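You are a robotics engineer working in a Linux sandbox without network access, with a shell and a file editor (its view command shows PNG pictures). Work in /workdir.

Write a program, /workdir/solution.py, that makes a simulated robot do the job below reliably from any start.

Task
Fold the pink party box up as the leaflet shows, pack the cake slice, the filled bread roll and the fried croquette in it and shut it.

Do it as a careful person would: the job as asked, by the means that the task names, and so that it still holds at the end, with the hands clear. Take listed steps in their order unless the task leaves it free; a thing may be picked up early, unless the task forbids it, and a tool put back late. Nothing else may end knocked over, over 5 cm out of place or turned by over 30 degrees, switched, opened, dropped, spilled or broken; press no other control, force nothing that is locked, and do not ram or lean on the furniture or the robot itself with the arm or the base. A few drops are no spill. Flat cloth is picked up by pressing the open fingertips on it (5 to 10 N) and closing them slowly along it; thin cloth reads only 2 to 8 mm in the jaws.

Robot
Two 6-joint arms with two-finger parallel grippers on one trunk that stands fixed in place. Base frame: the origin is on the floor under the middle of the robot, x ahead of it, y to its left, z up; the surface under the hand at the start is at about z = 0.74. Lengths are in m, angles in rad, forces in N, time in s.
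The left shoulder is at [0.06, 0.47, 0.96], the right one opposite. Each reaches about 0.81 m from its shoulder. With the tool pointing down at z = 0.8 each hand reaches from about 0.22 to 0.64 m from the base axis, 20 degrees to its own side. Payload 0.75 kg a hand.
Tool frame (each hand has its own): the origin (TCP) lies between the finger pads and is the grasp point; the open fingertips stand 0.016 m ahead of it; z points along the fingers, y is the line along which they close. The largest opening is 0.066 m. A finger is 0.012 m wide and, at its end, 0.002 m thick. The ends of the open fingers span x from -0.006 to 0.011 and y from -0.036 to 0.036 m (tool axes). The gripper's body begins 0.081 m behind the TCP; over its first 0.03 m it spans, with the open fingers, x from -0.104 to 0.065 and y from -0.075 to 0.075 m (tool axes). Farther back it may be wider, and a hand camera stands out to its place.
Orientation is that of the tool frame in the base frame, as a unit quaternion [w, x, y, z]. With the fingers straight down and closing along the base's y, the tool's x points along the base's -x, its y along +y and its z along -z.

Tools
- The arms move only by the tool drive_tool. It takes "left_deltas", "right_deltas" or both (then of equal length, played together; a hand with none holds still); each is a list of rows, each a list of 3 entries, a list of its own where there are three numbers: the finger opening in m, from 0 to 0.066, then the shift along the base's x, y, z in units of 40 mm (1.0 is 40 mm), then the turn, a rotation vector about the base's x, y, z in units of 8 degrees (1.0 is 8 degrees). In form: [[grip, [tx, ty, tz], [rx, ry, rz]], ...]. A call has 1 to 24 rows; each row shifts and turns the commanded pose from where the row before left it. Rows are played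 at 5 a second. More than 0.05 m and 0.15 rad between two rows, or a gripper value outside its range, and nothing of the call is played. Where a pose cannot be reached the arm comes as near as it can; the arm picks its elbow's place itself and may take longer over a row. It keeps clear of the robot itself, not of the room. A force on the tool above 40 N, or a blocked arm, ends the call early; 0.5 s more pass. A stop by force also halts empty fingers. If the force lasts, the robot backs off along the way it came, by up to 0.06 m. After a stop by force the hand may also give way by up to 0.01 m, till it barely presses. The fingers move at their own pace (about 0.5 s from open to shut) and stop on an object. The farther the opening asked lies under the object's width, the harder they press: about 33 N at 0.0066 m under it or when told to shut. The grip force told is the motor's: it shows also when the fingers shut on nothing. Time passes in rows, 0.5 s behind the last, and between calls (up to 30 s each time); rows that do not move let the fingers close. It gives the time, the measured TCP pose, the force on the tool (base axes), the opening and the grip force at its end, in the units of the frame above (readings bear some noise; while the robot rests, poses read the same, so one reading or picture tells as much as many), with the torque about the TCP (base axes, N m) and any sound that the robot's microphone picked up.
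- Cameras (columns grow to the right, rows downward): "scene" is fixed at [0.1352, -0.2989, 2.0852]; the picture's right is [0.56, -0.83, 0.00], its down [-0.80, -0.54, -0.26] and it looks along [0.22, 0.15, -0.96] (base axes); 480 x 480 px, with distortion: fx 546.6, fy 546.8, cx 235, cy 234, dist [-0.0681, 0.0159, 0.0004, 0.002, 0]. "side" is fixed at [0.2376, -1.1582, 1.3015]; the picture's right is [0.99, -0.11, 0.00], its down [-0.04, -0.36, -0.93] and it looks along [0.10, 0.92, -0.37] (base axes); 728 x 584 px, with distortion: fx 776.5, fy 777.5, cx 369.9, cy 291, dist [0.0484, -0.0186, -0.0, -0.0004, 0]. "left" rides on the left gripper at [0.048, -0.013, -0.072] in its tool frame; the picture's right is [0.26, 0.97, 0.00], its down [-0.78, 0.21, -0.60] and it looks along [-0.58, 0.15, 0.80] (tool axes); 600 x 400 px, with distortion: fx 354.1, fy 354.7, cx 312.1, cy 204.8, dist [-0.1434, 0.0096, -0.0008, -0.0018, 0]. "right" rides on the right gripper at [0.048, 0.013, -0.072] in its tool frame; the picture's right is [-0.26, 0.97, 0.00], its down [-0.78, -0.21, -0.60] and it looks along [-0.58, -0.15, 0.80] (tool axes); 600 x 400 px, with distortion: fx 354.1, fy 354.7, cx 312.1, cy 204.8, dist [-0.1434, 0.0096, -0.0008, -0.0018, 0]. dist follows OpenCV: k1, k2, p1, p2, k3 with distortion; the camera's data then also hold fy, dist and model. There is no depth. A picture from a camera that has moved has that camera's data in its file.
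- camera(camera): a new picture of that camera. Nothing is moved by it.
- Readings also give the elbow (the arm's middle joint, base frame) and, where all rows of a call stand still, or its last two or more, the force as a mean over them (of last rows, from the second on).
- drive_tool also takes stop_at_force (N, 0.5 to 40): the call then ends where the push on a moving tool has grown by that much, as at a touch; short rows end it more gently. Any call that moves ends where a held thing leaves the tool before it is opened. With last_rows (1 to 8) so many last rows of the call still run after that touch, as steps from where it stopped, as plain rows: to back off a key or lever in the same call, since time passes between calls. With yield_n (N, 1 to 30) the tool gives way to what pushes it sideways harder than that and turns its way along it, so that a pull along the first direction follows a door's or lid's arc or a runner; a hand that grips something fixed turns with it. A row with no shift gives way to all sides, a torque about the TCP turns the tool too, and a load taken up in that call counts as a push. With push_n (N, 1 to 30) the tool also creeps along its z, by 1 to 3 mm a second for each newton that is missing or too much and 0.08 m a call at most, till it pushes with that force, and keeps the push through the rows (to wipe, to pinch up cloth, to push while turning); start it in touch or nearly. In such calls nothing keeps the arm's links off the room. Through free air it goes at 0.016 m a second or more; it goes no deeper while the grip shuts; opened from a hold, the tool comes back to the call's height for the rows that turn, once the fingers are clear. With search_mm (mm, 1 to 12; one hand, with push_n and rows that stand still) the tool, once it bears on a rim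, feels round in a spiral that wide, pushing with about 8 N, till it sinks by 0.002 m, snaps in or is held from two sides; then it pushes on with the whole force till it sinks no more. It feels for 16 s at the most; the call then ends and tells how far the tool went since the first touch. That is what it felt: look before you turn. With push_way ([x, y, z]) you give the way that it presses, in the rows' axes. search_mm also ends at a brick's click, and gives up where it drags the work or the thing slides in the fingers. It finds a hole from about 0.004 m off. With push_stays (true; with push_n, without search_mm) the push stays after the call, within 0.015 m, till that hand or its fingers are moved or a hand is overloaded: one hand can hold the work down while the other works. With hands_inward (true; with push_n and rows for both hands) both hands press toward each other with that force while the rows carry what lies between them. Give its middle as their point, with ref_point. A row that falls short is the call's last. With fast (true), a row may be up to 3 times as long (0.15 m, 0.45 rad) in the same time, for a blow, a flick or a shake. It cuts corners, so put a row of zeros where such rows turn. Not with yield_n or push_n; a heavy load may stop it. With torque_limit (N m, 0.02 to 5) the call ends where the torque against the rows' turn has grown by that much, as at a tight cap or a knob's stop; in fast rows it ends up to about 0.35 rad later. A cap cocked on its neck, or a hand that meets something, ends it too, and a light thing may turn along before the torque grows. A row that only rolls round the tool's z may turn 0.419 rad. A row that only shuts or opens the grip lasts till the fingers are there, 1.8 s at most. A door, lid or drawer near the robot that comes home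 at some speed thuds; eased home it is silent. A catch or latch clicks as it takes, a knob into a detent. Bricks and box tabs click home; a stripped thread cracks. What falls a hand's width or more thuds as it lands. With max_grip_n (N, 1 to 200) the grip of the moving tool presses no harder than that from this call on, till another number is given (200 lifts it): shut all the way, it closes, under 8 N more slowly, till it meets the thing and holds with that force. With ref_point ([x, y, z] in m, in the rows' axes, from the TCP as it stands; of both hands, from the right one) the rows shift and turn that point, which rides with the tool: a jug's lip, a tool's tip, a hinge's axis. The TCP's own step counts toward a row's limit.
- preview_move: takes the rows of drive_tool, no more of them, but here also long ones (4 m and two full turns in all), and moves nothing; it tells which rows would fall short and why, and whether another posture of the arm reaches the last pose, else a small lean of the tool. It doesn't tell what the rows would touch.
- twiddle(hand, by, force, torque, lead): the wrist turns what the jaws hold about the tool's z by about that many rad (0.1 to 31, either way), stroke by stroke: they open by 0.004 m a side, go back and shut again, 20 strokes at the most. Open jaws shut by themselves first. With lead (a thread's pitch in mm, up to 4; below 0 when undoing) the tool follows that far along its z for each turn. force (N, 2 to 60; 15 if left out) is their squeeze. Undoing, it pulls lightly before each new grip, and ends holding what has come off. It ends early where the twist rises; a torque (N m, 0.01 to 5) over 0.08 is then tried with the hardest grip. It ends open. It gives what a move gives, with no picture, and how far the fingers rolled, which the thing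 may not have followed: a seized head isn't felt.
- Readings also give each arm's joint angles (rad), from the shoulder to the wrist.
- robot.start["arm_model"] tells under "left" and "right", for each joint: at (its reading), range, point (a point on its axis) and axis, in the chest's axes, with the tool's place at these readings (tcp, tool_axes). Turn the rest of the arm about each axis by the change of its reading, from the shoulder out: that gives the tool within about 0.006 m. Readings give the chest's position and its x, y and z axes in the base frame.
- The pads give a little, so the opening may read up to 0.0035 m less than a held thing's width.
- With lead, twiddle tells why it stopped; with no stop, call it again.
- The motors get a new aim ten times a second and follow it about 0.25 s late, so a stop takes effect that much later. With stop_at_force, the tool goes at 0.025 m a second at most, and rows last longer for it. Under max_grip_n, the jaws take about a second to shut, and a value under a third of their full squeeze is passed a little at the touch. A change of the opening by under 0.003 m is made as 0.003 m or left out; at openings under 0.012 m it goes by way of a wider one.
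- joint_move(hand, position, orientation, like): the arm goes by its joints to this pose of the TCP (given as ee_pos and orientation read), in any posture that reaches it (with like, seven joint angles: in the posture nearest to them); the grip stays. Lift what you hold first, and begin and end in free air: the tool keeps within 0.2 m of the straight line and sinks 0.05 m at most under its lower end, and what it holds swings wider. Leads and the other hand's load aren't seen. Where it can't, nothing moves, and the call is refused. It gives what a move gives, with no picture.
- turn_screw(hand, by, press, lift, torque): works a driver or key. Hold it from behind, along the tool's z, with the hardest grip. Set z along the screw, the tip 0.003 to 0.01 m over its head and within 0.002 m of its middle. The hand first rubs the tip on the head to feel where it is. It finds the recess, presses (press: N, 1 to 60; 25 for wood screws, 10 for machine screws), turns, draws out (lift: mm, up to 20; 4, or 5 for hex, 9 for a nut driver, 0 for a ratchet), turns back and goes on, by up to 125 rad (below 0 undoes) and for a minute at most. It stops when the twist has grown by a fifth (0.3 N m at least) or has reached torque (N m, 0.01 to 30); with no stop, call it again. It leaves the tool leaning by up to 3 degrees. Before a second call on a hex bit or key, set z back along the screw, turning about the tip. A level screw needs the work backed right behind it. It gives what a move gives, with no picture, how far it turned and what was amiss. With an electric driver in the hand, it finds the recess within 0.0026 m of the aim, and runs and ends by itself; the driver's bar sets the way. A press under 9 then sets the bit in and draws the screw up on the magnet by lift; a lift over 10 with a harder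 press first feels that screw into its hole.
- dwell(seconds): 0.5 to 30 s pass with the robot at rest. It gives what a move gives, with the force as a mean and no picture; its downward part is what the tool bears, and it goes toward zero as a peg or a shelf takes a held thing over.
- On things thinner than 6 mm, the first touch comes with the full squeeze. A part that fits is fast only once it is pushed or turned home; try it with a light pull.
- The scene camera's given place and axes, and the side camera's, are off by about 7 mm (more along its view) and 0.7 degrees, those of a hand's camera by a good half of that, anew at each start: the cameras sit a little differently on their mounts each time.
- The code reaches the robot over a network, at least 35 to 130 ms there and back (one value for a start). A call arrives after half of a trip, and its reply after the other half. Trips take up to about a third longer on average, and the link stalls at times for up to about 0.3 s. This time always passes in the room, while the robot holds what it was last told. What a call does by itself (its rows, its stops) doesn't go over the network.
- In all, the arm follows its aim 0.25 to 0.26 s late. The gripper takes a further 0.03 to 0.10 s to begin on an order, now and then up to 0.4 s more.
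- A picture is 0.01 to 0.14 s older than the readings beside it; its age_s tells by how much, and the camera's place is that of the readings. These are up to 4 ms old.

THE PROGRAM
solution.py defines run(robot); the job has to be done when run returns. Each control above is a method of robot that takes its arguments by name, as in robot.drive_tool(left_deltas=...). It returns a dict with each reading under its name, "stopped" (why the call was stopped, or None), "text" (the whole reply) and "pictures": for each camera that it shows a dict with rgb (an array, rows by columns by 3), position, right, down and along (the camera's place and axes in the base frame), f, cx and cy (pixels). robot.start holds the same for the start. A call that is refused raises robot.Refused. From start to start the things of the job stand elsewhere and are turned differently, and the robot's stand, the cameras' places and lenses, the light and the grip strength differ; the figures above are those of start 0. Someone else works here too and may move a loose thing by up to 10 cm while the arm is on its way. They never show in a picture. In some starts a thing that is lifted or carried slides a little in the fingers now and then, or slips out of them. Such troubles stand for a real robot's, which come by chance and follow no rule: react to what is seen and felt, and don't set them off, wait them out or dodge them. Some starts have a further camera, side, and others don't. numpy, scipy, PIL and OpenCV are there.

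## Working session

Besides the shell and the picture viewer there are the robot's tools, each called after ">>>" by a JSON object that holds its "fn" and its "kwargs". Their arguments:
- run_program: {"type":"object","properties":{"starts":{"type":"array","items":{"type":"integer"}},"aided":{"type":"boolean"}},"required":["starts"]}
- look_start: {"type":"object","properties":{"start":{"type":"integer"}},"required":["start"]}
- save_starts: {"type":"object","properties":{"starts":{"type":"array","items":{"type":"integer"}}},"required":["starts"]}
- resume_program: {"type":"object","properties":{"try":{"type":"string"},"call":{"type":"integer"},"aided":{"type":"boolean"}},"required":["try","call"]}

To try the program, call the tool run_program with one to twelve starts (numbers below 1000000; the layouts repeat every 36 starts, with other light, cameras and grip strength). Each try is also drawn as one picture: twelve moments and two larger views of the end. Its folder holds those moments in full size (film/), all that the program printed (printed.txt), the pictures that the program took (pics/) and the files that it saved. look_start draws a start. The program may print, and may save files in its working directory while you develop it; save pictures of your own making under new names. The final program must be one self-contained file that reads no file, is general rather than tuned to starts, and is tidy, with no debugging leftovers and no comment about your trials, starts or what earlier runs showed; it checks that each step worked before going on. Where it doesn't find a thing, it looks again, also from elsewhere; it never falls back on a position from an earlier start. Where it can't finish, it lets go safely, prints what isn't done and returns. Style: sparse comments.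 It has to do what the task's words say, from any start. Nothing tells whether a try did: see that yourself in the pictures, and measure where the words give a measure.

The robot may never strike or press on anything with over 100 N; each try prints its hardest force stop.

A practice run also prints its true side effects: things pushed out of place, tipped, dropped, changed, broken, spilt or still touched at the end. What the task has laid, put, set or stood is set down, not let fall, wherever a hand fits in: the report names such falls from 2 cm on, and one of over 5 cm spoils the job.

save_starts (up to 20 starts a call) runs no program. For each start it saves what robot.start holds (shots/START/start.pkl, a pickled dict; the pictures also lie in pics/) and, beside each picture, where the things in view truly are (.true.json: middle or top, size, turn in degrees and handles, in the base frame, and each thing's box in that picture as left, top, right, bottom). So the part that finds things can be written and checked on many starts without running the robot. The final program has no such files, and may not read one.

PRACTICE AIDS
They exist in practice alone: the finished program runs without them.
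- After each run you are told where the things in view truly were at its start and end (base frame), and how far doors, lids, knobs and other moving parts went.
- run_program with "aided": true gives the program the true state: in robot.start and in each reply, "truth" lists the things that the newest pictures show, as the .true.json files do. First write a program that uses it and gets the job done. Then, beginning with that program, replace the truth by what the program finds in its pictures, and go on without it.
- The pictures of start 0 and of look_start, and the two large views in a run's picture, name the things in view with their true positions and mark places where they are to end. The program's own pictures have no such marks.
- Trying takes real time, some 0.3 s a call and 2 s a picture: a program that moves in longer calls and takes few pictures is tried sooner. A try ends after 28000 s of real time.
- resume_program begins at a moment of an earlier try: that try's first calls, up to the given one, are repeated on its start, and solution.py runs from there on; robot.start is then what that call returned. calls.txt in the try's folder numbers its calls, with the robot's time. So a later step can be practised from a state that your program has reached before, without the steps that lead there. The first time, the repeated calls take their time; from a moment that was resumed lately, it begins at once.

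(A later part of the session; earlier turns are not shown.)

>>> {"fn": "run_program", "kwargs": {"starts": [112,113,114,115,116,117,118,119,120,121,122,123], "aided": true}}

```text
start 112: the program ran to its end; ended at 1145 s after 509 calls; force stops 0; side effects: none; picture: runs/092_start112/film.png
truly, at the start (base frame, m): pink party box middle [0.396, 0.163, 0.741], turned -23.0 degrees; cake slice middle [0.328, -0.167, 0.754], turned 88.0 degrees; pink party box inside top [0.397, 0.165, 0.743], turned -23.0 degrees; filled bread roll middle [0.528, -0.035, 0.754], turned 142.0 degrees; fried croquette middle [0.497, -0.146, 0.75], turned -138.0 degrees; pink party box left side middle [0.295, 0.207, 0.741], turned to -0.0 degrees (shut 90.0, open 0.0); pink party box front wall middle [0.358, 0.075, 0.741], turned to -0.0 degrees (shut 90.0, open 0.0); pink party box back wall middle [0.434, 0.251, 0.741], turned to -0.0 degrees (shut 90.0, open 0.0); pink party box right side middle [0.498, 0.119, 0.741], turned to -0.0 degrees (shut 90.0, open 0.0); pink party box wall top middle [0.346, 0.046, 0.741], turned to -0.0 degrees (shut 90.0, open 0.0); pink party box left front ear middle [0.258, 0.122, 0.741], turned to -0.0 degrees (shut 90.0, open 0.0); pink party box left back ear middle [0.332, 0.292, 0.741], turned to 0.0 degrees (shut 90.0, open 0.0); pink party box right front ear middle [0.461, 0.034, 0.741], turned to -0.0 degrees (shut 90.0, open 0.0); pink party box right back ear middle [0.535, 0.205, 0.741], turned to 0.0 degrees (shut 90.0, open 0.0); pink party box inner wall middle [0.333, 0.016, 0.741], turned to -0.0 degrees (shut 90.0, open 0.0); pink party box lid middle [0.47, 0.334, 0.741], turned to -0.0 degrees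 (shut 90.0, open 0.0)
truly, at the end (base frame, m): pink party box middle [0.388, 0.004, 0.741], turned -1.0 degrees; cake slice middle [0.42, -0.009, 0.757], turned 0.0 degrees; pink party box inside top [0.388, 0.006, 0.743], turned -1.0 degrees; filled bread roll middle [0.352, 0.001, 0.757], turned -104.0 degrees; fried croquette middle [0.392, 0.043, 0.753], turned 180.0 degrees; pink party box wall top middle [0.388, -0.059, 0.799], turned to 93.9 degrees (shut 90.0, open 0.0); pink party box left front ear middle [0.336, -0.059, 0.77], turned to 89.6 degrees (shut 90.0, open 0.0); pink party box front wall middle [0.388, -0.062, 0.771], turned to 89.5 degrees (shut 90.0, open 0.0); pink party box inner wall middle [0.388, -0.055, 0.77], turned to 85.4 degrees (shut 90.0, open 0.0); pink party box lid flap middle [0.388, -0.051, 0.768], turned to 84.7 degrees (shut 90.0, open 0.0); pink party box left side middle [0.307, 0.005, 0.771], turned to 90.0 degrees (shut 90.0, open 0.0); pink party box left lid wing middle [0.311, 0.01, 0.775], turned to 90.3 degrees (shut 90.0, open 0.0); pink party box right front ear middle [0.439, -0.06, 0.77], turned to 89.6 degrees (shut 90.0, open 0.0); pink party box lid middle [0.388, 0.011, 0.796], turned to 95.0 degrees (shut 90.0, open 0.0); pink party box left back ear middle [0.337, 0.068, 0.77], turned to 89.6 degrees (shut 90.0, open 0.0); pink party box back wall middle [0.389, 0.072, 0.771], turned to 88.0 degrees (shut 90.0, open 0.0)
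truly, parts that move: pink party box left side turns from 90 (shut) to 0 (open) degrees: -0 at the start, -0 to 160.6 on the way, 90 at the end; pink party box front wall turns from 90 (shut) to 0 (open) degrees: -0 at the start, -0 to 90.6 on the way, 89.5 at the end; pink party box back wall turns from 90 (shut) to 0 (open) degrees: -0 at the start, -0.4 to 90.5 on the way, 88 at the end; pink party box right side turns from 90 (shut) to 0 (open) degrees: -0 at the start, -0 to 160.9 on the way, 90.8 at the end; pink party box wall top turns from 90 (shut) to 0 (open) degrees: -0 at the start, -0 to 96.3 on the way, 93.9 at the end; pink party box left front ear turns from 90 (shut) to 0 (open) degrees: -0 at the start, -76.8 to 159.2 on the way, 89.6 at the end; pink party box left back ear turns from 90 (shut) to 0 (open) degrees: 0 at the start, -76.8 to 168.7 on the way, 89.6 at the end; pink party box right front ear turns from 90 (shut) to 0 (open) degrees: -0 at the start, -77.5 to 155.7 on the way, 89.6 at the end
16 trying again: the cake slice has moved
17 DONE at call 509 cpu 247

start 113: the program ran to its end; ended at 1243 s after 536 calls; force stops 0; side effects: none; picture: runs/092_start113/film.png
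truly, at the start (base frame, m): pink party box middle [0.333, 0.25, 0.741], turned 1.0 degrees; cake slice middle [0.332, -0.127, 0.754], turned -56.0 degrees; pink party box inside top [0.333, 0.252, 0.743], turned 1.0 degrees; filled bread roll middle [0.354, -0.029, 0.754], turned -167.0 degrees; fried croquette middle [0.482, 0.016, 0.75], turned 83.0 degrees; pink party box inner wall middle [0.338, 0.09, 0.741], turned to -0.0 degrees (shut 90.0, open 0.0); pink party box back wall middle [0.331, 0.346, 0.741], turned to -0.0 degrees (shut 90.0, open 0.0); pink party box front wall middle [0.336, 0.154, 0.741], turned to -0.0 degrees (shut 90.0, open 0.0); pink party box left side middle [0.223, 0.247, 0.741], turned to -0.0 degrees (shut 90.0, open 0.0); pink party box right side middle [0.444, 0.253, 0.741], turned to -0.0 degrees (shut 90.0, open 0.0); pink party box wall top middle [0.337, 0.122, 0.741], turned to -0.0 degrees (shut 90.0, open 0.0); pink party box left back ear middle [0.221, 0.34, 0.741], turned to 0.0 degrees (shut 90.0, open 0.0); pink party box right back ear middle [0.442, 0.345, 0.741], turned to 0.0 degrees (shut 90.0, open 0.0); pink party box left front ear middle [0.225, 0.154, 0.741], turned to -0.0 degrees (shut 90.0, open 0.0); pink party box right front ear middle [0.446, 0.16, 0.741], turned to -0.0 degrees (shut 90.0, open 0.0); pink party box lid middle [0.329, 0.436, 0.741], turned to -0.0 degrees (shut 90.0, open 0.0)
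truly, at the end (base frame, m): pink party box middle [0.381, 0.001, 0.741], turned -1.0 degrees; cake slice middle [0.412, -0.012, 0.757], turned -2.0 degrees; pink party box inside top [0.381, 0.002, 0.743], turned -1.0 degrees; filled bread roll middle [0.34, 0.0, 0.757], turned -168.0 degrees; fried croquette middle [0.385, 0.04, 0.753], turned 180.0 degrees; pink party box wall top middle [0.38, -0.063, 0.799], turned to 91.5 degrees (shut 90.0, open 0.0); pink party box left front ear middle [0.328, -0.062, 0.77], turned to 89.6 degrees (shut 90.0, open 0.0); pink party box front wall middle [0.38, -0.066, 0.771], turned to 89.5 degrees (shut 90.0, open 0.0); pink party box inner wall middle [0.38, -0.059, 0.771], turned to 87.7 degrees (shut 90.0, open 0.0); pink party box lid flap middle [0.38, -0.055, 0.768], turned to 84.7 degrees (shut 90.0, open 0.0); pink party box left side middle [0.3, 0.002, 0.771], turned to 90.2 degrees (shut 90.0, open 0.0); pink party box left lid wing middle [0.305, 0.007, 0.775], turned to 92.4 degrees (shut 90.0, open 0.0); pink party box right front ear middle [0.431, -0.064, 0.77], turned to 89.6 degrees (shut 90.0, open 0.0); pink party box lid middle [0.381, 0.008, 0.796], turned to 95.0 degrees (shut 90.0, open 0.0); pink party box left back ear middle [0.331, 0.065, 0.77], turned to 89.7 degrees (shut 90.0, open 0.0); pink party box back wall middle [0.383, 0.068, 0.771], turned to 88.0 degrees (shut 90.0, open 0.0)
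truly, parts that move: pink party box inner wall turns from 90 (shut) to 0 (open) degrees: -0 at the start, -0 to 110.3 on the way, 87.7 at the end; pink party box back wall turns from 90 (shut) to 0 (open) degrees: -0 at the start, -0.8 to 90.6 on the way, 88 at the end; pink party box front wall turns from 90 (shut) to 0 (open) degrees: -0 at the start, -0.2 to 90.5 on the way, 89.5 at the end; pink party box left side turns from 90 (shut) to 0 (open) degrees: -0 at the start, -0 to 160.7 on the way, 90.2 at the end; pink party box right side turns from 90 (shut) to 0 (open) degrees: -0 at the start, -0 to 160.9 on the way, 90.8 at the end; pink party box wall top turns from 90 (shut) to 0 (open) degrees: -0 at the start, -0 to 96.8 on the way, 91.5 at the end; pink party box left back ear turns from 90 (shut) to 0 (open) degrees: 0 at the start, -77 to 168.5 on the way, 89.7 at the end; pink party box right back ear turns from 90 (shut) to 0 (open) degrees: 0 at the start, -77.8 to 169.9 on the way, 89.5 at the end
17 DONE at call 536 cpu 244

start 114: the program ran to its end; ended at 1104 s after 492 calls; force stops 0; side effects: none; picture: runs/092_start114/film.png
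truly, at the start (base frame, m): pink party box middle [0.425, 0.331, 0.741], turned -1.0 degrees; cake slice middle [0.605, -0.09, 0.754], turned -89.0 degrees; pink party box inside top [0.425, 0.332, 0.743], turned -1.0 degrees; filled bread roll middle [0.52, 0.044, 0.754], turned 4.0 degrees; fried croquette middle [0.521, -0.044, 0.75], turned 136.0 degrees; pink party box left front ear middle [0.313, 0.24, 0.741], turned to -0.0 degrees (shut 90.0, open 0.0); pink party box left side middle [0.314, 0.333, 0.741], turned to -0.0 degrees (shut 90.0, open 0.0); pink party box front wall middle [0.423, 0.235, 0.741], turned to -0.0 degrees (shut 90.0, open 0.0); pink party box wall top middle [0.422, 0.202, 0.741], turned to -0.0 degrees (shut 90.0, open 0.0); pink party box inner wall middle [0.422, 0.17, 0.741], turned to -0.0 degrees (shut 90.0, open 0.0); pink party box left back ear middle [0.316, 0.425, 0.741], turned to 0.0 degrees (shut 90.0, open 0.0); pink party box back wall middle [0.427, 0.426, 0.741], turned to -0.0 degrees (shut 90.0, open 0.0); pink party box right front ear middle [0.534, 0.236, 0.741], turned to -0.0 degrees (shut 90.0, open 0.0); pink party box right side middle [0.536, 0.328, 0.741], turned to -0.0 degrees (shut 90.0, open 0.0); pink party box right back ear middle [0.537, 0.421, 0.741], turned to 0.0 degrees (shut 90.0, open 0.0); pink party box left lid wing middle [0.33, 0.522, 0.741], turned to 0.0 degrees (shut 90.0, open 0.0)
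truly, at the end (base frame, m): pink party box middle [0.389, 0.011, 0.741], turned -2.0 degrees; cake slice middle [0.419, 0.007, 0.757], turned 178.0 degrees; pink party box inside top [0.389, 0.012, 0.743], turned -2.0 degrees; filled bread roll middle [0.344, 0.013, 0.757], turned 120.0 degrees; fried croquette middle [0.391, 0.052, 0.753], turned 179.0 degrees; pink party box wall top middle [0.387, -0.053, 0.8], turned to 90.3 degrees (shut 90.0, open 0.0); pink party box left front ear middle [0.335, -0.051, 0.77], turned to 89.6 degrees (shut 90.0, open 0.0); pink party box front wall middle [0.387, -0.056, 0.771], turned to 89.5 degrees (shut 90.0, open 0.0); pink party box inner wall middle [0.387, -0.049, 0.771], turned to 89.0 degrees (shut 90.0, open 0.0); pink party box lid flap middle [0.387, -0.044, 0.768], turned to 84.7 degrees (shut 90.0, open 0.0); pink party box right front ear middle [0.439, -0.054, 0.77], turned to 89.6 degrees (shut 90.0, open 0.0); pink party box left side middle [0.307, 0.013, 0.771], turned to 90.4 degrees (shut 90.0, open 0.0); pink party box left lid wing middle [0.313, 0.018, 0.775], turned to 93.4 degrees (shut 90.0, open 0.0); pink party box lid middle [0.389, 0.018, 0.796], turned to 95.0 degrees (shut 90.0, open 0.0); pink party box left back ear middle [0.339, 0.076, 0.77], turned to 89.5 degrees (shut 90.0, open 0.0); pink party box back wall middle [0.391, 0.078, 0.771], turned to 88.0 degrees (shut 90.0, open 0.0)
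truly, parts that move: pink party box left front ear turns from 90 (shut) to 0 (open) degrees: -0 at the start, -76.3 to 152.8 on the way, 89.6 at the end; pink party box left side turns from 90 (shut) to 0 (open) degrees: -0 at the start, -0 to 160.4 on the way, 90.4 at the end; pink party box front wall turns from 90 (shut) to 0 (open) degrees: -0 at the start, -0 to 90.5 on the way, 89.5 at the end; pink party box wall top turns from 90 (shut) to 0 (open) degrees: -0 at the start, -0 to 96.6 on the way, 90.3 at the end; pink party box inner wall turns from 90 (shut) to 0 (open) degrees: -0 at the start, -0 to 112.4 on the way, 89 at the end; pink party box left back ear turns from 90 (shut) to 0 (open) degrees: 0 at the start, -76.2 to 168.2 on the way, 89.5 at the end; pink party box back wall turns from 90 (shut) to 0 (open) degrees: -0 at the start, -0.9 to 90.5 on the way, 88 at the end; pink party box right front ear turns from 90 (shut) to 0 (open) degrees: -0 at the start, -77 to 157.9 on the way, 89.6 at the end
1 trying again: the cake slice has moved
17 DONE at call 492 cpu 240

start 115: the program ran to its end; ended at 261 s after 116 calls; force stops 0; side effects: none; picture: runs/092_start115/film.png
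truly, at the start (base frame, m): pink party box middle [0.395, 0.074, 0.741], turned -41.0 degrees; cake slice middle [0.608, -0.083, 0.754], turned 167.0 degrees; pink party box inside top [0.396, 0.076, 0.743], turned -41.0 degrees; filled bread roll middle [0.376, -0.224, 0.754], turned 155.0 degrees; fried croquette middle [0.498, -0.189, 0.75], turned -14.0 degrees; pink party box left side middle [0.312, 0.147, 0.741], turned to -0.0 degrees (shut 90.0, open 0.0); pink party box left front ear middle [0.251, 0.077, 0.741], turned to -0.0 degrees (shut 90.0, open 0.0); pink party box left back ear middle [0.372, 0.217, 0.741], turned to 0.0 degrees (shut 90.0, open 0.0); pink party box front wall middle [0.333, 0.002, 0.741], turned to -0.0 degrees (shut 90.0, open 0.0); pink party box back wall middle [0.458, 0.147, 0.741], turned to -0.0 degrees (shut 90.0, open 0.0); pink party box right front ear middle [0.418, -0.068, 0.741], turned to -0.0 degrees (shut 90.0, open 0.0); pink party box wall top middle [0.311, -0.022, 0.741], turned to -0.0 degrees (shut 90.0, open 0.0); pink party box inner wall middle [0.291, -0.047, 0.741], turned to -0.0 degrees (shut 90.0, open 0.0); pink party box right side middle [0.479, 0.002, 0.741], turned to -0.0 degrees (shut 90.0, open 0.0); pink party box left lid wing middle [0.445, 0.282, 0.741], turned to 0.0 degrees (shut 90.0, open 0.0); pink party box lid middle [0.517, 0.215, 0.741], turned to -0.0 degrees (shut 90.0, open 0.0)
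truly, at the end (base frame, m): pink party box middle [0.395, 0.074, 0.741], turned -41.0 degrees; cake slice middle [0.608, -0.083, 0.754], turned 167.0 degrees; pink party box inside top [0.396, 0.076, 0.743], turned -41.0 degrees; filled bread roll middle [0.371, -0.282, 0.754], turned 155.0 degrees; fried croquette middle [0.494, -0.282, 0.75], turned -1.0 degrees; pink party box left lid wing middle [0.445, 0.282, 0.741], turned to 0.0 degrees (shut 90.0, open 0.0); pink party box left back ear middle [0.372, 0.217, 0.741], turned to 0.0 degrees (shut 90.0, open 0.0); pink party box lid flap middle [0.573, 0.28, 0.741], turned to -0.0 degrees (shut 90.0, open 0.0)
truly, parts that move: pink party box left side turns from 90 (shut) to 0 (open) degrees: -0 at the start, -0 to -0 on the way, -0 at the end; pink party box left front ear turns from 90 (shut) to 0 (open) degrees: -0 at the start, -0 to -0 on the way, -0 at the end; pink party box left back ear turns from 90 (shut) to 0 (open) degrees: 0 at the start, 0 to 0 on the way, 0 at the end; pink party box front wall turns from 90 (shut) to 0 (open) degrees: -0 at the start, -0 to -0 on the way, -0 at the end; pink party box back wall turns from 90 (shut) to 0 (open) degrees: -0 at the start, -0 to -0 on the way, -0 at the end; pink party box right front ear turns from 90 (shut) to 0 (open) degrees: -0 at the start, -0 to -0 on the way, -0 at the end; pink party box wall top turns from 90 (shut) to 0 (open) degrees: -0 at the start, -0 to -0 on the way, -0 at the end; pink party box inner wall turns from 90 (shut) to 0 (open) degrees: -0 at the start, -0 to -0 on the way, -0 at the end
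1 trying again: no way is found to move the cake slice
1 trying again: no way is found to move the cake slice
1 trying again: no way is found to move the cake slice
1 trying again: no way is found to move the cake slice
1 trying again: no way is found to move the cake slice
1 trying again: no way is found to move the cake slice
1 NOT DONE clear the table cpu 19

start 116: the program ran to its end; ended at 1088 s after 481 calls; force stops 0; side effects: none; picture: runs/092_start116/film.png
truly, at the start (base frame, m): pink party box middle [0.377, 0.191, 0.741], turned -33.0 degrees; cake slice middle [0.581, -0.144, 0.754], turned 110.0 degrees; pink party box inside top [0.378, 0.193, 0.743], turned -33.0 degrees; filled bread roll middle [0.367, -0.286, 0.754], turned -119.0 degrees; fried croquette middle [0.469, -0.195, 0.75], turned -98.0 degrees; pink party box front wall middle [0.325, 0.111, 0.741], turned to -0.0 degrees (shut 90.0, open 0.0); pink party box wall top middle [0.307, 0.084, 0.741], turned to -0.0 degrees (shut 90.0, open 0.0); pink party box left front ear middle [0.234, 0.174, 0.741], turned to -0.0 degrees (shut 90.0, open 0.0); pink party box inner wall middle [0.29, 0.057, 0.741], turned to -0.0 degrees (shut 90.0, open 0.0); pink party box left side middle [0.284, 0.251, 0.741], turned to -0.0 degrees (shut 90.0, open 0.0); pink party box right front ear middle [0.419, 0.053, 0.741], turned to -0.0 degrees (shut 90.0, open 0.0); pink party box right side middle [0.47, 0.131, 0.741], turned to -0.0 degrees (shut 90.0, open 0.0); pink party box back wall middle [0.429, 0.272, 0.741], turned to -0.0 degrees (shut 90.0, open 0.0); pink party box left back ear middle [0.335, 0.329, 0.741], turned to 0.0 degrees (shut 90.0, open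 0.0); pink party box right back ear middle [0.52, 0.209, 0.741], turned to 0.0 degrees (shut 90.0, open 0.0); pink party box lid middle [0.478, 0.348, 0.741], turned to -0.0 degrees (shut 90.0, open 0.0)
truly, at the end (base frame, m): pink party box middle [0.385, 0.006, 0.741], turned -1.0 degrees; cake slice middle [0.414, -0.003, 0.757], turned -2.0 degrees; pink party box inside top [0.385, 0.008, 0.743], turned -1.0 degrees; filled bread roll middle [0.343, 0.008, 0.757], turned -120.0 degrees; fried croquette middle [0.389, 0.048, 0.753], turned 177.0 degrees; pink party box wall top middle [0.384, -0.057, 0.799], turned to 93.9 degrees (shut 90.0, open 0.0); pink party box left front ear middle [0.332, -0.056, 0.77], turned to 89.6 degrees (shut 90.0, open 0.0); pink party box front wall middle [0.384, -0.061, 0.771], turned to 89.5 degrees (shut 90.0, open 0.0); pink party box inner wall middle [0.384, -0.054, 0.77], turned to 85.4 degrees (shut 90.0, open 0.0); pink party box lid flap middle [0.384, -0.049, 0.768], turned to 84.7 degrees (shut 90.0, open 0.0); pink party box left side middle [0.304, 0.008, 0.771], turned to 90.3 degrees (shut 90.0, open 0.0); pink party box left lid wing middle [0.309, 0.013, 0.775], turned to 90.8 degrees (shut 90.0, open 0.0); pink party box right front ear middle [0.436, -0.058, 0.77], turned to 89.6 degrees (shut 90.0, open 0.0); pink party box lid middle [0.386, 0.013, 0.796], turned to 95.0 degrees (shut 90.0, open 0.0); pink party box left back ear middle [0.335, 0.07, 0.77], turned to 89.9 degrees (shut 90.0, open 0.0); pink party box back wall middle [0.387, 0.074, 0.771], turned to 88.0 degrees (shut 90.0, open 0.0)
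truly, parts that move: pink party box front wall turns from 90 (shut) to 0 (open) degrees: -0 at the start, -0 to 90.5 on the way, 89.5 at the end; pink party box wall top turns from 90 (shut) to 0 (open) degrees: -0 at the start, -0 to 96.5 on the way, 93.9 at the end; pink party box left front ear turns from 90 (shut) to 0 (open) degrees: -0 at the start, -77.6 to 155 on the way, 89.6 at the end; pink party box inner wall turns from 90 (shut) to 0 (open) degrees: -0 at the start, -0 to 110 on the way, 85.4 at the end; pink party box left side turns from 90 (shut) to 0 (open) degrees: -0 at the start, -0 to 160.9 on the way, 90.3 at the end; pink party box right front ear turns from 90 (shut) to 0 (open) degrees: -0 at the start, -77.5 to 153.9 on the way, 89.6 at the end; pink party box right side turns from 90 (shut) to 0 (open) degrees: -0 at the start, -0 to 160.9 on the way, 90.4 at the end; pink party box back wall turns from 90 (shut) to 0 (open) degrees: -0 at the start, -0.3 to 90.6 on the way, 88 at the end
17 DONE at call 481 cpu 251

start 117: the program ran to its end; ended at 1169 s after 514 calls; force stops 0; side effects: none; picture: runs/092_start117/film.png
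truly, at the start (base frame, m): pink party box middle [0.465, 0.232, 0.741], turned 18.0 degrees; cake slice middle [0.613, -0.191, 0.754], turned 37.0 degrees; pink party box inside top [0.464, 0.234, 0.743], turned 18.0 degrees; filled bread roll middle [0.304, -0.179, 0.754], turned -117.0 degrees; fried croquette middle [0.613, -0.079, 0.75], turned 140.0 degrees; pink party box left side middle [0.36, 0.198, 0.741], turned to -0.0 degrees (shut 90.0, open 0.0); pink party box left front ear middle [0.388, 0.11, 0.741], turned to -0.0 degrees (shut 90.0, open 0.0); pink party box left back ear middle [0.331, 0.286, 0.741], turned to 0.0 degrees (shut 90.0, open 0.0); pink party box front wall middle [0.494, 0.141, 0.741], turned to -0.0 degrees (shut 90.0, open 0.0); pink party box back wall middle [0.436, 0.323, 0.741], turned to -0.0 degrees (shut 90.0, open 0.0); pink party box wall top middle [0.504, 0.11, 0.741], turned to -0.0 degrees (shut 90.0, open 0.0); pink party box inner wall middle [0.514, 0.08, 0.741], turned to -0.0 degrees (shut 90.0, open 0.0); pink party box left lid wing middle [0.313, 0.382, 0.741], turned to 0.0 degrees (shut 90.0, open 0.0); pink party box right side middle [0.57, 0.266, 0.741], turned to -0.0 degrees (shut 90.0, open 0.0); pink party box lid middle [0.408, 0.409, 0.741], turned to -0.0 degrees (shut 90.0, open 0.0); pink party box right front ear middle [0.598, 0.178, 0.741], turned to -0.0 degrees (shut 90.0, open 0.0)
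truly, at the end (base frame, m): pink party box middle [0.381, 0.008, 0.741], turned -2.0 degrees; cake slice middle [0.407, 0.003, 0.757], turned 177.0 degrees; pink party box inside top [0.381, 0.01, 0.743], turned -2.0 degrees; filled bread roll middle [0.341, 0.01, 0.757], turned -108.0 degrees; fried croquette middle [0.385, 0.048, 0.753], turned 180.0 degrees; pink party box wall top middle [0.379, -0.055, 0.8], turned to 89.6 degrees (shut 90.0, open 0.0); pink party box left front ear middle [0.328, -0.053, 0.77], turned to 89.6 degrees (shut 90.0, open 0.0); pink party box front wall middle [0.379, -0.058, 0.771], turned to 89.5 degrees (shut 90.0, open 0.0); pink party box inner wall middle [0.379, -0.051, 0.771], turned to 89.7 degrees (shut 90.0, open 0.0); pink party box lid flap middle [0.379, -0.047, 0.768], turned to 84.8 degrees (shut 90.0, open 0.0); pink party box left side middle [0.3, 0.011, 0.771], turned to 90.7 degrees (shut 90.0, open 0.0); pink party box right front ear middle [0.431, -0.057, 0.77], turned to 89.6 degrees (shut 90.0, open 0.0); pink party box left lid wing middle [0.306, 0.016, 0.775], turned to 93.1 degrees (shut 90.0, open 0.0); pink party box lid middle [0.382, 0.015, 0.796], turned to 95.0 degrees (shut 90.0, open 0.0); pink party box left back ear middle [0.332, 0.074, 0.77], turned to 89.5 degrees (shut 90.0, open 0.0); pink party box back wall middle [0.384, 0.076, 0.771], turned to 88.0 degrees (shut 90.0, open 0.0)
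truly, parts that move: pink party box left side turns from 90 (shut) to 0 (open) degrees: -0 at the start, -0 to 161 on the way, 90.7 at the end; pink party box left front ear turns from 90 (shut) to 0 (open) degrees: -0 at the start, -78 to 160.7 on the way, 89.6 at the end; pink party box left back ear turns from 90 (shut) to 0 (open) degrees: 0 at the start, -77.9 to 159.3 on the way, 89.5 at the end; pink party box front wall turns from 90 (shut) to 0 (open) degrees: -0 at the start, -0 to 90.7 on the way, 89.5 at the end; pink party box back wall turns from 90 (shut) to 0 (open) degrees: -0 at the start, -0.9 to 90.5 on the way, 88 at the end; pink party box wall top turns from 90 (shut) to 0 (open) degrees: -0 at the start, -0 to 96.8 on the way, 89.6 at the end; pink party box inner wall turns from 90 (shut) to 0 (open) degrees: -0 at the start, -0 to 111.7 on the way, 89.7 at the end; pink party box left lid wing turns from 90 (shut) to 0 (open) degrees: 0 at the start, 0 to 172 on the way, 93.1 at the end
1 trying again: the croquette has slipped
16 trying again: the cake slice has moved
17 DONE at call 514 cpu 239

start 118: the program ran to its end; ended at 1180 s after 512 calls; force stops 0; side effects: none; picture: runs/092_start118/film.png
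truly, at the start (base frame, m): pink party box middle [0.509, 0.27, 0.741], turned -27.0 degrees; cake slice middle [0.323, -0.122, 0.754], turned -94.0 degrees; pink party box inside top [0.51, 0.272, 0.743], turned -27.0 degrees; filled bread roll middle [0.503, -0.162, 0.754], turned -5.0 degrees; fried croquette middle [0.549, -0.072, 0.75], turned 54.0 degrees; pink party box left side middle [0.41, 0.32, 0.741], turned to -0.0 degrees (shut 90.0, open 0.0); pink party box left back ear middle [0.452, 0.403, 0.741], turned to 0.0 degrees (shut 90.0, open 0.0); pink party box back wall middle [0.552, 0.356, 0.741], turned to -0.0 degrees (shut 90.0, open 0.0); pink party box inner wall middle [0.438, 0.127, 0.741], turned to -0.0 degrees (shut 90.0, open 0.0); pink party box left front ear middle [0.369, 0.237, 0.741], turned to -0.0 degrees (shut 90.0, open 0.0); pink party box left lid wing middle [0.506, 0.484, 0.741], turned to 0.0 degrees (shut 90.0, open 0.0); pink party box front wall middle [0.466, 0.185, 0.741], turned to -0.0 degrees (shut 90.0, open 0.0); pink party box lid middle [0.592, 0.437, 0.741], turned to -0.0 degrees (shut 90.0, open 0.0); pink party box wall top middle [0.452, 0.156, 0.741], turned to -0.0 degrees (shut 90.0, open 0.0); pink party box right side middle [0.608, 0.221, 0.741], turned to -0.0 degrees (shut 90.0, open 0.0); pink party box right back ear middle [0.649, 0.304, 0.741], turned to 0.0 degrees (shut 90.0, open 0.0)
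truly, at the end (base frame, m): pink party box middle [0.386, 0.004, 0.741], turned -2.0 degrees; cake slice middle [0.411, -0.006, 0.757], turned 178.0 degrees; pink party box inside top [0.386, 0.006, 0.743], turned -2.0 degrees; filled bread roll middle [0.346, 0.005, 0.757], turned -8.0 degrees; fried croquette middle [0.391, 0.044, 0.753], turned 178.0 degrees; pink party box wall top middle [0.384, -0.059, 0.799], turned to 93.9 degrees (shut 90.0, open 0.0); pink party box left front ear middle [0.332, -0.057, 0.77], turned to 89.6 degrees (shut 90.0, open 0.0); pink party box front wall middle [0.384, -0.062, 0.771], turned to 89.5 degrees (shut 90.0, open 0.0); pink party box inner wall middle [0.384, -0.055, 0.77], turned to 85.4 degrees (shut 90.0, open 0.0); pink party box lid flap middle [0.384, -0.051, 0.768], turned to 84.7 degrees (shut 90.0, open 0.0); pink party box left side middle [0.304, 0.007, 0.771], turned to 90.2 degrees (shut 90.0, open 0.0); pink party box left lid wing middle [0.309, 0.012, 0.775], turned to 90.9 degrees (shut 90.0, open 0.0); pink party box right front ear middle [0.435, -0.061, 0.77], turned to 89.6 degrees (shut 90.0, open 0.0); pink party box lid middle [0.386, 0.011, 0.796], turned to 95.0 degrees (shut 90.0, open 0.0); pink party box left back ear middle [0.336, 0.069, 0.77], turned to 89.8 degrees (shut 90.0, open 0.0); pink party box back wall middle [0.388, 0.072, 0.771], turned to 88.0 degrees (shut 90.0, open 0.0)
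truly, parts that move: pink party box left side turns from 90 (shut) to 0 (open) degrees: -0 at the start, -0 to 161 on the way, 90.2 at the end; pink party box left back ear turns from 90 (shut) to 0 (open) degrees: 0 at the start, -77.9 to 169.6 on the way, 89.8 at the end; pink party box back wall turns from 90 (shut) to 0 (open) degrees: -0 at the start, -0.4 to 90.6 on the way, 88 at the end; pink party box inner wall turns from 90 (shut) to 0 (open) degrees: -0 at the start, -0 to 113.4 on the way, 85.4 at the end; pink party box left front ear turns from 90 (shut) to 0 (open) degrees: -0 at the start, -77.9 to 157.4 on the way, 89.6 at the end; pink party box left lid wing turns from 90 (shut) to 0 (open) degrees: 0 at the start, 0 to 172 on the way, 90.9 at the end; pink party box front wall turns from 90 (shut) to 0 (open) degrees: -0 at the start, -0 to 90.6 on the way, 89.5 at the end; pink party box lid turns from 90 (shut) to 0 (open) degrees: -0 at the start, -0.3 to 95.1 on the way, 95 at the end
16 trying again: the cake slice is not where it should be
17 DONE at call 512 cpu 253

start 119: the program ran to its end; ended at 1159 s after 503 calls; force stops 0; side effects: none; picture: runs/092_start119/film.png
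truly, at the start (base frame, m): pink party box middle [0.364, 0.063, 0.741], turned 30.0 degrees; cake slice middle [0.473, -0.237, 0.754], turned -56.0 degrees; pink party box inside top [0.363, 0.065, 0.743], turned 30.0 degrees; filled bread roll middle [0.383, -0.184, 0.754], turned -20.0 degrees; fried croquette middle [0.287, -0.167, 0.75], turned 98.0 degrees; pink party box left side middle [0.268, 0.008, 0.741], turned to -0.0 degrees (shut 90.0, open 0.0); pink party box left back ear middle [0.222, 0.089, 0.741], turned to 0.0 degrees (shut 90.0, open 0.0); pink party box left front ear middle [0.314, -0.072, 0.741], turned to -0.0 degrees (shut 90.0, open 0.0); pink party box back wall middle [0.316, 0.146, 0.741], turned to -0.0 degrees (shut 90.0, open 0.0); pink party box front wall middle [0.411, -0.02, 0.741], turned to -0.0 degrees (shut 90.0, open 0.0); pink party box wall top middle [0.427, -0.048, 0.741], turned to -0.0 degrees (shut 90.0, open 0.0); pink party box left lid wing middle [0.184, 0.178, 0.741], turned to 0.0 degrees (shut 90.0, open 0.0); pink party box inner wall middle [0.443, -0.076, 0.741], turned to -0.0 degrees (shut 90.0, open 0.0); pink party box right side middle [0.46, 0.118, 0.741], turned to -0.0 degrees (shut 90.0, open 0.0); pink party box lid middle [0.271, 0.225, 0.741], turned to -0.0 degrees (shut 90.0, open 0.0); pink party box right back ear middle [0.414, 0.198, 0.741], turned to 0.0 degrees (shut 90.0, open 0.0)
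truly, at the end (base frame, m): pink party box middle [0.391, 0.0, 0.741], turned -1.0 degrees; cake slice middle [0.418, -0.009, 0.757], turned -2.0 degrees; pink party box inside top [0.391, 0.001, 0.743], turned -1.0 degrees; filled bread roll middle [0.35, 0.0, 0.757], turned -20.0 degrees; fried croquette middle [0.392, 0.041, 0.753], turned -2.0 degrees; pink party box wall top middle [0.389, -0.064, 0.799], turned to 91.3 degrees (shut 90.0, open 0.0); pink party box left front ear middle [0.338, -0.062, 0.77], turned to 89.6 degrees (shut 90.0, open 0.0); pink party box front wall middle [0.389, -0.067, 0.771], turned to 89.5 degrees (shut 90.0, open 0.0); pink party box inner wall middle [0.39, -0.06, 0.771], turned to 88.0 degrees (shut 90.0, open 0.0); pink party box lid flap middle [0.39, -0.055, 0.768], turned to 84.8 degrees (shut 90.0, open 0.0); pink party box left side middle [0.309, 0.002, 0.771], turned to 90.2 degrees (shut 90.0, open 0.0); pink party box left lid wing middle [0.314, 0.007, 0.775], turned to 90.6 degrees (shut 90.0, open 0.0); pink party box lid middle [0.391, 0.007, 0.796], turned to 95.0 degrees (shut 90.0, open 0.0); pink party box right front ear middle [0.441, -0.065, 0.77], turned to 89.6 degrees (shut 90.0, open 0.0); pink party box left back ear middle [0.34, 0.064, 0.77], turned to 89.5 degrees (shut 90.0, open 0.0); pink party box back wall middle [0.392, 0.067, 0.771], turned to 88.0 degrees (shut 90.0, open 0.0)
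truly, parts that move: pink party box left side turns from 90 (shut) to 0 (open) degrees: -0 at the start, -0 to 160.8 on the way, 90.2 at the end; pink party box left back ear turns from 90 (shut) to 0 (open) degrees: 0 at the start, -77.3 to 168.1 on the way, 89.5 at the end; pink party box left front ear turns from 90 (shut) to 0 (open) degrees: -0 at the start, -77.3 to 159.7 on the way, 89.6 at the end; pink party box back wall turns from 90 (shut) to 0 (open) degrees: -0 at the start, -0.9 to 90.5 on the way, 88 at the end; pink party box front wall turns from 90 (shut) to 0 (open) degrees: -0 at the start, -0 to 90.6 on the way, 89.5 at the end; pink party box wall top turns from 90 (shut) to 0 (open) degrees: -0 at the start, -0 to 97.8 on the way, 91.3 at the end; pink party box left lid wing turns from 90 (shut) to 0 (open) degrees: 0 at the start, 0 to 172 on the way, 90.6 at the end; pink party box inner wall turns from 90 (shut) to 0 (open) degrees: -0 at the start, -0 to 111.9 on the way, 88 at the end
17 DONE at call 503 cpu 230

start 120: the program ran to its end; ended at 1199 s after 531 calls; force stops 0; side effects: none; picture: runs/092_start120/film.png
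truly, at the start (base frame, m): pink party box middle [0.329, 0.137, 0.741], turned -19.0 degrees; cake slice middle [0.303, -0.178, 0.754], turned 148.0 degrees; pink party box inside top [0.33, 0.138, 0.743], turned -19.0 degrees; filled bread roll middle [0.547, -0.056, 0.754], turned -67.0 degrees; fried croquette middle [0.478, -0.228, 0.75], turned 40.0 degrees; pink party box front wall middle [0.298, 0.046, 0.741], turned to -0.0 degrees (shut 90.0, open 0.0); pink party box back wall middle [0.36, 0.227, 0.741], turned to -0.0 degrees (shut 90.0, open 0.0); pink party box left side middle [0.225, 0.172, 0.741], turned to -0.0 degrees (shut 90.0, open 0.0); pink party box right side middle [0.434, 0.101, 0.741], turned to -0.0 degrees (shut 90.0, open 0.0); pink party box wall top middle [0.288, 0.015, 0.741], turned to -0.0 degrees (shut 90.0, open 0.0); pink party box left front ear middle [0.195, 0.085, 0.741], turned to -0.0 degrees (shut 90.0, open 0.0); pink party box right front ear middle [0.404, 0.013, 0.741], turned to -0.0 degrees (shut 90.0, open 0.0); pink party box left back ear middle [0.255, 0.26, 0.741], turned to 0.0 degrees (shut 90.0, open 0.0); pink party box right back ear middle [0.464, 0.189, 0.741], turned to 0.0 degrees (shut 90.0, open 0.0); pink party box inner wall middle [0.278, -0.015, 0.741], turned to -0.0 degrees (shut 90.0, open 0.0); pink party box lid middle [0.389, 0.313, 0.741], turned to -0.0 degrees (shut 90.0, open 0.0)
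truly, at the end (base frame, m): pink party box middle [0.384, 0.008, 0.741], turned 0.0 degrees; cake slice middle [0.413, -0.002, 0.757], turned 180.0 degrees; pink party box inside top [0.384, 0.009, 0.743], turned 0.0 degrees; filled bread roll middle [0.339, 0.004, 0.757], turned 48.0 degrees; fried croquette middle [0.387, 0.044, 0.753], turned 0.0 degrees; pink party box wall top middle [0.384, -0.056, 0.8], turned to 88.2 degrees (shut 90.0, open 0.0); pink party box left front ear middle [0.332, -0.056, 0.77], turned to 89.6 degrees (shut 90.0, open 0.0); pink party box front wall middle [0.384, -0.059, 0.771], turned to 89.5 degrees (shut 90.0, open 0.0); pink party box inner wall middle [0.384, -0.052, 0.771], turned to 91.1 degrees (shut 90.0, open 0.0); pink party box lid flap middle [0.384, -0.048, 0.768], turned to 84.8 degrees (shut 90.0, open 0.0); pink party box left side middle [0.303, 0.008, 0.771], turned to 90.4 degrees (shut 90.0, open 0.0); pink party box left lid wing middle [0.308, 0.013, 0.775], turned to 91.8 degrees (shut 90.0, open 0.0); pink party box lid middle [0.384, 0.015, 0.796], turned to 95.0 degrees (shut 90.0, open 0.0); pink party box right front ear middle [0.436, -0.056, 0.77], turned to 89.6 degrees (shut 90.0, open 0.0); pink party box left back ear middle [0.333, 0.071, 0.77], turned to 89.6 degrees (shut 90.0, open 0.0); pink party box back wall middle [0.385, 0.075, 0.771], turned to 88.0 degrees (shut 90.0, open 0.0)
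truly, parts that move: pink party box front wall turns from 90 (shut) to 0 (open) degrees: -0 at the start, -0 to 90.5 on the way, 89.5 at the end; pink party box back wall turns from 90 (shut) to 0 (open) degrees: -0 at the start, -1 to 90.6 on the way, 88 at the end; pink party box left side turns from 90 (shut) to 0 (open) degrees: -0 at the start, -0 to 160.5 on the way, 90.4 at the end; pink party box right side turns from 90 (shut) to 0 (open) degrees: -0 at the start, -0 to 160.9 on the way, 90.7 at the end; pink party box wall top turns from 90 (shut) to 0 (open) degrees: -0 at the start, -0 to 96.6 on the way, 88.2 at the end; pink party box left front ear turns from 90 (shut) to 0 (open) degrees: -0 at the start, -76.6 to 155.8 on the way, 89.6 at the end; pink party box right front ear turns from 90 (shut) to 0 (open) degrees: -0 at the start, -77.8 to 154.5 on the way, 89.6 at the end; pink party box left back ear turns from 90 (shut) to 0 (open) degrees: 0 at the start, -76.5 to 169.1 on the way, 89.6 at the end
17 DONE at call 531 cpu 258

start 121: the program ran to its end; ended at 1168 s after 500 calls; force stops 0; side effects: none; picture: runs/092_start121/film.png
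truly, at the start (base frame, m): pink party box middle [0.298, 0.002, 0.741], turned -8.0 degrees; cake slice middle [0.498, -0.076, 0.754], turned 99.0 degrees; pink party box inside top [0.298, 0.004, 0.743], turned -8.0 degrees; filled bread roll middle [0.272, -0.263, 0.754], turned 39.0 degrees; fried croquette middle [0.346, -0.31, 0.75], turned 86.0 degrees; pink party box right side middle [0.408, -0.014, 0.741], turned to -0.0 degrees (shut 90.0, open 0.0); pink party box back wall middle [0.312, 0.097, 0.741], turned to -0.0 degrees (shut 90.0, open 0.0); pink party box right back ear middle [0.421, 0.078, 0.741], turned to 0.0 degrees (shut 90.0, open 0.0); pink party box front wall middle [0.285, -0.093, 0.741], turned to -0.0 degrees (shut 90.0, open 0.0); pink party box right front ear middle [0.394, -0.105, 0.741], turned to -0.0 degrees (shut 90.0, open 0.0); pink party box wall top middle [0.28, -0.125, 0.741], turned to -0.0 degrees (shut 90.0, open 0.0); pink party box left side middle [0.189, 0.018, 0.741], turned to -0.0 degrees (shut 90.0, open 0.0); pink party box left back ear middle [0.202, 0.11, 0.741], turned to 0.0 degrees (shut 90.0, open 0.0); pink party box inner wall middle [0.275, -0.156, 0.741], turned to -0.0 degrees (shut 90.0, open 0.0); pink party box lid middle [0.325, 0.187, 0.741], turned to -0.0 degrees (shut 90.0, open 0.0); pink party box right lid wing middle [0.423, 0.176, 0.741], turned to 0.0 degrees (shut 90.0, open 0.0)
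truly, at the end (base frame, m): pink party box middle [0.374, 0.003, 0.741], turned -1.0 degrees; cake slice middle [0.405, -0.009, 0.757], turned 179.0 degrees; pink party box inside top [0.374, 0.004, 0.743], turned -1.0 degrees; filled bread roll middle [0.333, 0.002, 0.757], turned 40.0 degrees; fried croquette middle [0.378, 0.037, 0.753], turned -1.0 degrees; pink party box wall top middle [0.372, -0.061, 0.799], turned to 93.8 degrees (shut 90.0, open 0.0); pink party box left front ear middle [0.321, -0.06, 0.77], turned to 89.6 degrees (shut 90.0, open 0.0); pink party box front wall middle [0.372, -0.064, 0.771], turned to 89.5 degrees (shut 90.0, open 0.0); pink party box inner wall middle [0.373, -0.057, 0.77], turned to 85.5 degrees (shut 90.0, open 0.0); pink party box lid flap middle [0.373, -0.053, 0.768], turned to 84.7 degrees (shut 90.0, open 0.0); pink party box left side middle [0.292, 0.004, 0.771], turned to 90.5 degrees (shut 90.0, open 0.0); pink party box left lid wing middle [0.297, 0.009, 0.775], turned to 90.5 degrees (shut 90.0, open 0.0); pink party box right front ear middle [0.424, -0.062, 0.77], turned to 89.6 degrees (shut 90.0, open 0.0); pink party box lid middle [0.374, 0.01, 0.796], turned to 95.0 degrees (shut 90.0, open 0.0); pink party box left back ear middle [0.323, 0.067, 0.77], turned to 89.5 degrees (shut 90.0, open 0.0); pink party box back wall middle [0.375, 0.07, 0.771], turned to 88.0 degrees (shut 90.0, open 0.0)
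truly, parts that move: pink party box right side turns from 90 (shut) to 0 (open) degrees: -0 at the start, -0 to 160.7 on the way, 90.4 at the end; pink party box back wall turns from 90 (shut) to 0 (open) degrees: -0 at the start, -1 to 90.5 on the way, 88 at the end; pink party box right back ear turns from 90 (shut) to 0 (open) degrees: 0 at the start, -77 to 170.2 on the way, 89.5 at the end; pink party box front wall turns from 90 (shut) to 0 (open) degrees: -0 at the start, -0 to 90.6 on the way, 89.5 at the end; pink party box right front ear turns from 90 (shut) to 0 (open) degrees: -0 at the start, -77.1 to 154.1 on the way, 89.6 at the end; pink party box wall top turns from 90 (shut) to 0 (open) degrees: -0 at the start, -0 to 97 on the way, 93.8 at the end; pink party box left side turns from 90 (shut) to 0 (open) degrees: -0 at the start, -0 to 160.9 on the way, 90.5 at the end; pink party box left back ear turns from 90 (shut) to 0 (open) degrees: 0 at the start, -77.8 to 164 on the way, 89.5 at the end
17 DONE at call 500 cpu 256

start 122: the program ran to its end; ended at 1158 s after 491 calls; force stops 0; side effects: none; picture: runs/092_start122/film.png
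truly, at the start (base frame, m): pink party box middle [0.466, 0.001, 0.741], turned -12.0 degrees; cake slice middle [0.413, -0.314, 0.754], turned -78.0 degrees; pink party box inside top [0.466, 0.002, 0.743], turned -12.0 degrees; filled bread roll middle [0.321, -0.221, 0.754], turned 68.0 degrees; fried croquette middle [0.571, -0.281, 0.75], turned 63.0 degrees; pink party box left side middle [0.358, 0.024, 0.741], turned to -0.0 degrees (shut 90.0, open 0.0); pink party box left front ear middle [0.338, -0.066, 0.741], turned to -0.0 degrees (shut 90.0, open 0.0); pink party box left back ear middle [0.378, 0.115, 0.741], turned to 0.0 degrees (shut 90.0, open 0.0); pink party box front wall middle [0.445, -0.093, 0.741], turned to -0.0 degrees (shut 90.0, open 0.0); pink party box wall top middle [0.438, -0.125, 0.741], turned to -0.0 degrees (shut 90.0, open 0.0); pink party box back wall middle [0.486, 0.094, 0.741], turned to -0.0 degrees (shut 90.0, open 0.0); pink party box inner wall middle [0.431, -0.156, 0.741], turned to -0.0 degrees (shut 90.0, open 0.0); pink party box left lid wing middle [0.411, 0.207, 0.741], turned to 0.0 degrees (shut 90.0, open 0.0); pink party box right side middle [0.574, -0.023, 0.741], turned to -0.0 degrees (shut 90.0, open 0.0); pink party box right front ear middle [0.554, -0.114, 0.741], turned to -0.0 degrees (shut 90.0, open 0.0); pink party box lid middle [0.506, 0.182, 0.741], turned to -0.0 degrees (shut 90.0, open 0.0)
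truly, at the end (base frame, m): pink party box middle [0.386, 0.01, 0.741], turned 0.0 degrees; cake slice middle [0.418, 0.001, 0.757], turned -1.0 degrees; pink party box inside top [0.386, 0.011, 0.743], turned 0.0 degrees; filled bread roll middle [0.347, 0.01, 0.757], turned 68.0 degrees; fried croquette middle [0.39, 0.049, 0.753], turned -1.0 degrees; pink party box wall top middle [0.385, -0.054, 0.799], turned to 93.9 degrees (shut 90.0, open 0.0); pink party box left front ear middle [0.333, -0.053, 0.77], turned to 89.6 degrees (shut 90.0, open 0.0); pink party box front wall middle [0.385, -0.057, 0.771], turned to 89.5 degrees (shut 90.0, open 0.0); pink party box inner wall middle [0.385, -0.05, 0.77], turned to 85.4 degrees (shut 90.0, open 0.0); pink party box lid flap middle [0.385, -0.045, 0.768], turned to 84.7 degrees (shut 90.0, open 0.0); pink party box left side middle [0.304, 0.01, 0.771], turned to 90.5 degrees (shut 90.0, open 0.0); pink party box left lid wing middle [0.309, 0.015, 0.775], turned to 92.0 degrees (shut 90.0, open 0.0); pink party box right front ear middle [0.437, -0.054, 0.77], turned to 89.6 degrees (shut 90.0, open 0.0); pink party box lid middle [0.386, 0.017, 0.796], turned to 95.0 degrees (shut 90.0, open 0.0); pink party box left back ear middle [0.334, 0.073, 0.77], turned to 89.7 degrees (shut 90.0, open 0.0); pink party box back wall middle [0.386, 0.077, 0.771], turned to 88.0 degrees (shut 90.0, open 0.0)
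truly, parts that move: pink party box left side turns from 90 (shut) to 0 (open) degrees: -0 at the start, -0 to 161.2 on the way, 90.5 at the end; pink party box left front ear turns from 90 (shut) to 0 (open) degrees: -0 at the start, -78.6 to 155.5 on the way, 89.6 at the end; pink party box left back ear turns from 90 (shut) to 0 (open) degrees: 0 at the start, -78.6 to 168.5 on the way, 89.7 at the end; pink party box front wall turns from 90 (shut) to 0 (open) degrees: -0 at the start, -0 to 90.5 on the way, 89.5 at the end; pink party box wall top turns from 90 (shut) to 0 (open) degrees: -0 at the start, -0 to 96.6 on the way, 93.9 at the end; pink party box back wall turns from 90 (shut) to 0 (open) degrees: -0 at the start, -0.3 to 90.5 on the way, 88 at the end; pink party box inner wall turns from 90 (shut) to 0 (open) degrees: -0 at the start, -0 to 110.7 on the way, 85.4 at the end; pink party box left lid wing turns from 90 (shut) to 0 (open) degrees: 0 at the start, 0 to 172 on the way, 92 at the end
17 DONE at call 491 cpu 247

start 123: the program ran to its end; ended at 1187 s after 512 calls; force stops 0; side effects: none; picture: runs/092_start123/film.png
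truly, at the start (base frame, m): pink party box middle [0.326, 0.035, 0.741], turned 21.0 degrees; cake slice middle [0.519, -0.127, 0.754], turned -100.0 degrees; pink party box inside top [0.325, 0.037, 0.743], turned 21.0 degrees; filled bread roll middle [0.466, -0.207, 0.754], turned 17.0 degrees; fried croquette middle [0.306, -0.233, 0.75], turned -80.0 degrees; pink party box back wall middle [0.292, 0.125, 0.741], turned to -0.0 degrees (shut 90.0, open 0.0); pink party box right side middle [0.429, 0.075, 0.741], turned to -0.0 degrees (shut 90.0, open 0.0); pink party box right back ear middle [0.396, 0.161, 0.741], turned to 0.0 degrees (shut 90.0, open 0.0); pink party box front wall middle [0.36, -0.054, 0.741], turned to -0.0 degrees (shut 90.0, open 0.0); pink party box lid middle [0.259, 0.209, 0.741], turned to -0.0 degrees (shut 90.0, open 0.0); pink party box left side middle [0.223, -0.005, 0.741], turned to -0.0 degrees (shut 90.0, open 0.0); pink party box left back ear middle [0.19, 0.082, 0.741], turned to 0.0 degrees (shut 90.0, open 0.0); pink party box right front ear middle [0.462, -0.012, 0.741], turned to -0.0 degrees (shut 90.0, open 0.0); pink party box right lid wing middle [0.35, 0.247, 0.741], turned to 0.0 degrees (shut 90.0, open 0.0); pink party box wall top middle [0.372, -0.085, 0.741], turned to -0.0 degrees (shut 90.0, open 0.0); pink party box inner wall middle [0.383, -0.114, 0.741], turned to -0.0 degrees (shut 90.0, open 0.0)
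truly, at the end (base frame, m): pink party box middle [0.382, 0.013, 0.741], turned 0.0 degrees; cake slice middle [0.411, 0.004, 0.757], turned 180.0 degrees; pink party box inside top [0.382, 0.015, 0.743], turned 0.0 degrees; filled bread roll middle [0.339, 0.013, 0.757], turned -16.0 degrees; fried croquette middle [0.389, 0.052, 0.753], turned 1.0 degrees; pink party box wall top middle [0.382, -0.051, 0.8], turned to 84.8 degrees (shut 90.0, open 0.0); pink party box left front ear middle [0.331, -0.051, 0.77], turned to 89.6 degrees (shut 90.0, open 0.0); pink party box front wall middle [0.382, -0.054, 0.771], turned to 89.5 degrees (shut 90.0, open 0.0); pink party box inner wall middle [0.382, -0.047, 0.771], turned to 94.5 degrees (shut 90.0, open 0.0); pink party box lid flap middle [0.382, -0.042, 0.768], turned to 84.8 degrees (shut 90.0, open 0.0); pink party box left side middle [0.301, 0.013, 0.771], turned to 91.1 degrees (shut 90.0, open 0.0); pink party box left lid wing middle [0.306, 0.018, 0.775], turned to 91.6 degrees (shut 90.0, open 0.0); pink party box right front ear middle [0.434, -0.05, 0.77], turned to 89.6 degrees (shut 90.0, open 0.0); pink party box lid middle [0.382, 0.02, 0.796], turned to 95.0 degrees (shut 90.0, open 0.0); pink party box left back ear middle [0.331, 0.076, 0.77], turned to 90.1 degrees (shut 90.0, open 0.0); pink party box back wall middle [0.382, 0.08, 0.771], turned to 88.0 degrees (shut 90.0, open 0.0)
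truly, parts that move: pink party box back wall turns from 90 (shut) to 0 (open) degrees: -0 at the start, -0.4 to 90.5 on the way, 88 at the end; pink party box right side turns from 90 (shut) to 0 (open) degrees: -0 at the start, -0 to 160.4 on the way, 90.8 at the end; pink party box right back ear turns from 90 (shut) to 0 (open) degrees: 0 at the start, -76.1 to 170.7 on the way, 89.5 at the end; pink party box front wall turns from 90 (shut) to 0 (open) degrees: -0 at the start, -0 to 90.6 on the way, 89.5 at the end; pink party box lid turns from 90 (shut) to 0 (open) degrees: -0 at the start, -0.3 to 95.1 on the way, 95 at the end; pink party box left side turns from 90 (shut) to 0 (open) degrees: -0 at the start, -0 to 161.1 on the way, 91.1 at the end; pink party box left back ear turns from 90 (shut) to 0 (open) degrees: 0 at the start, -78.3 to 169.5 on the way, 90.1 at the end; pink party box right front ear turns from 90 (shut) to 0 (open) degrees: -0 at the start, -76.1 to 155.6 on the way, 89.6 at the end
1 trying again: the croquette is not where it should be
17 DONE at call 512 cpu 205
```

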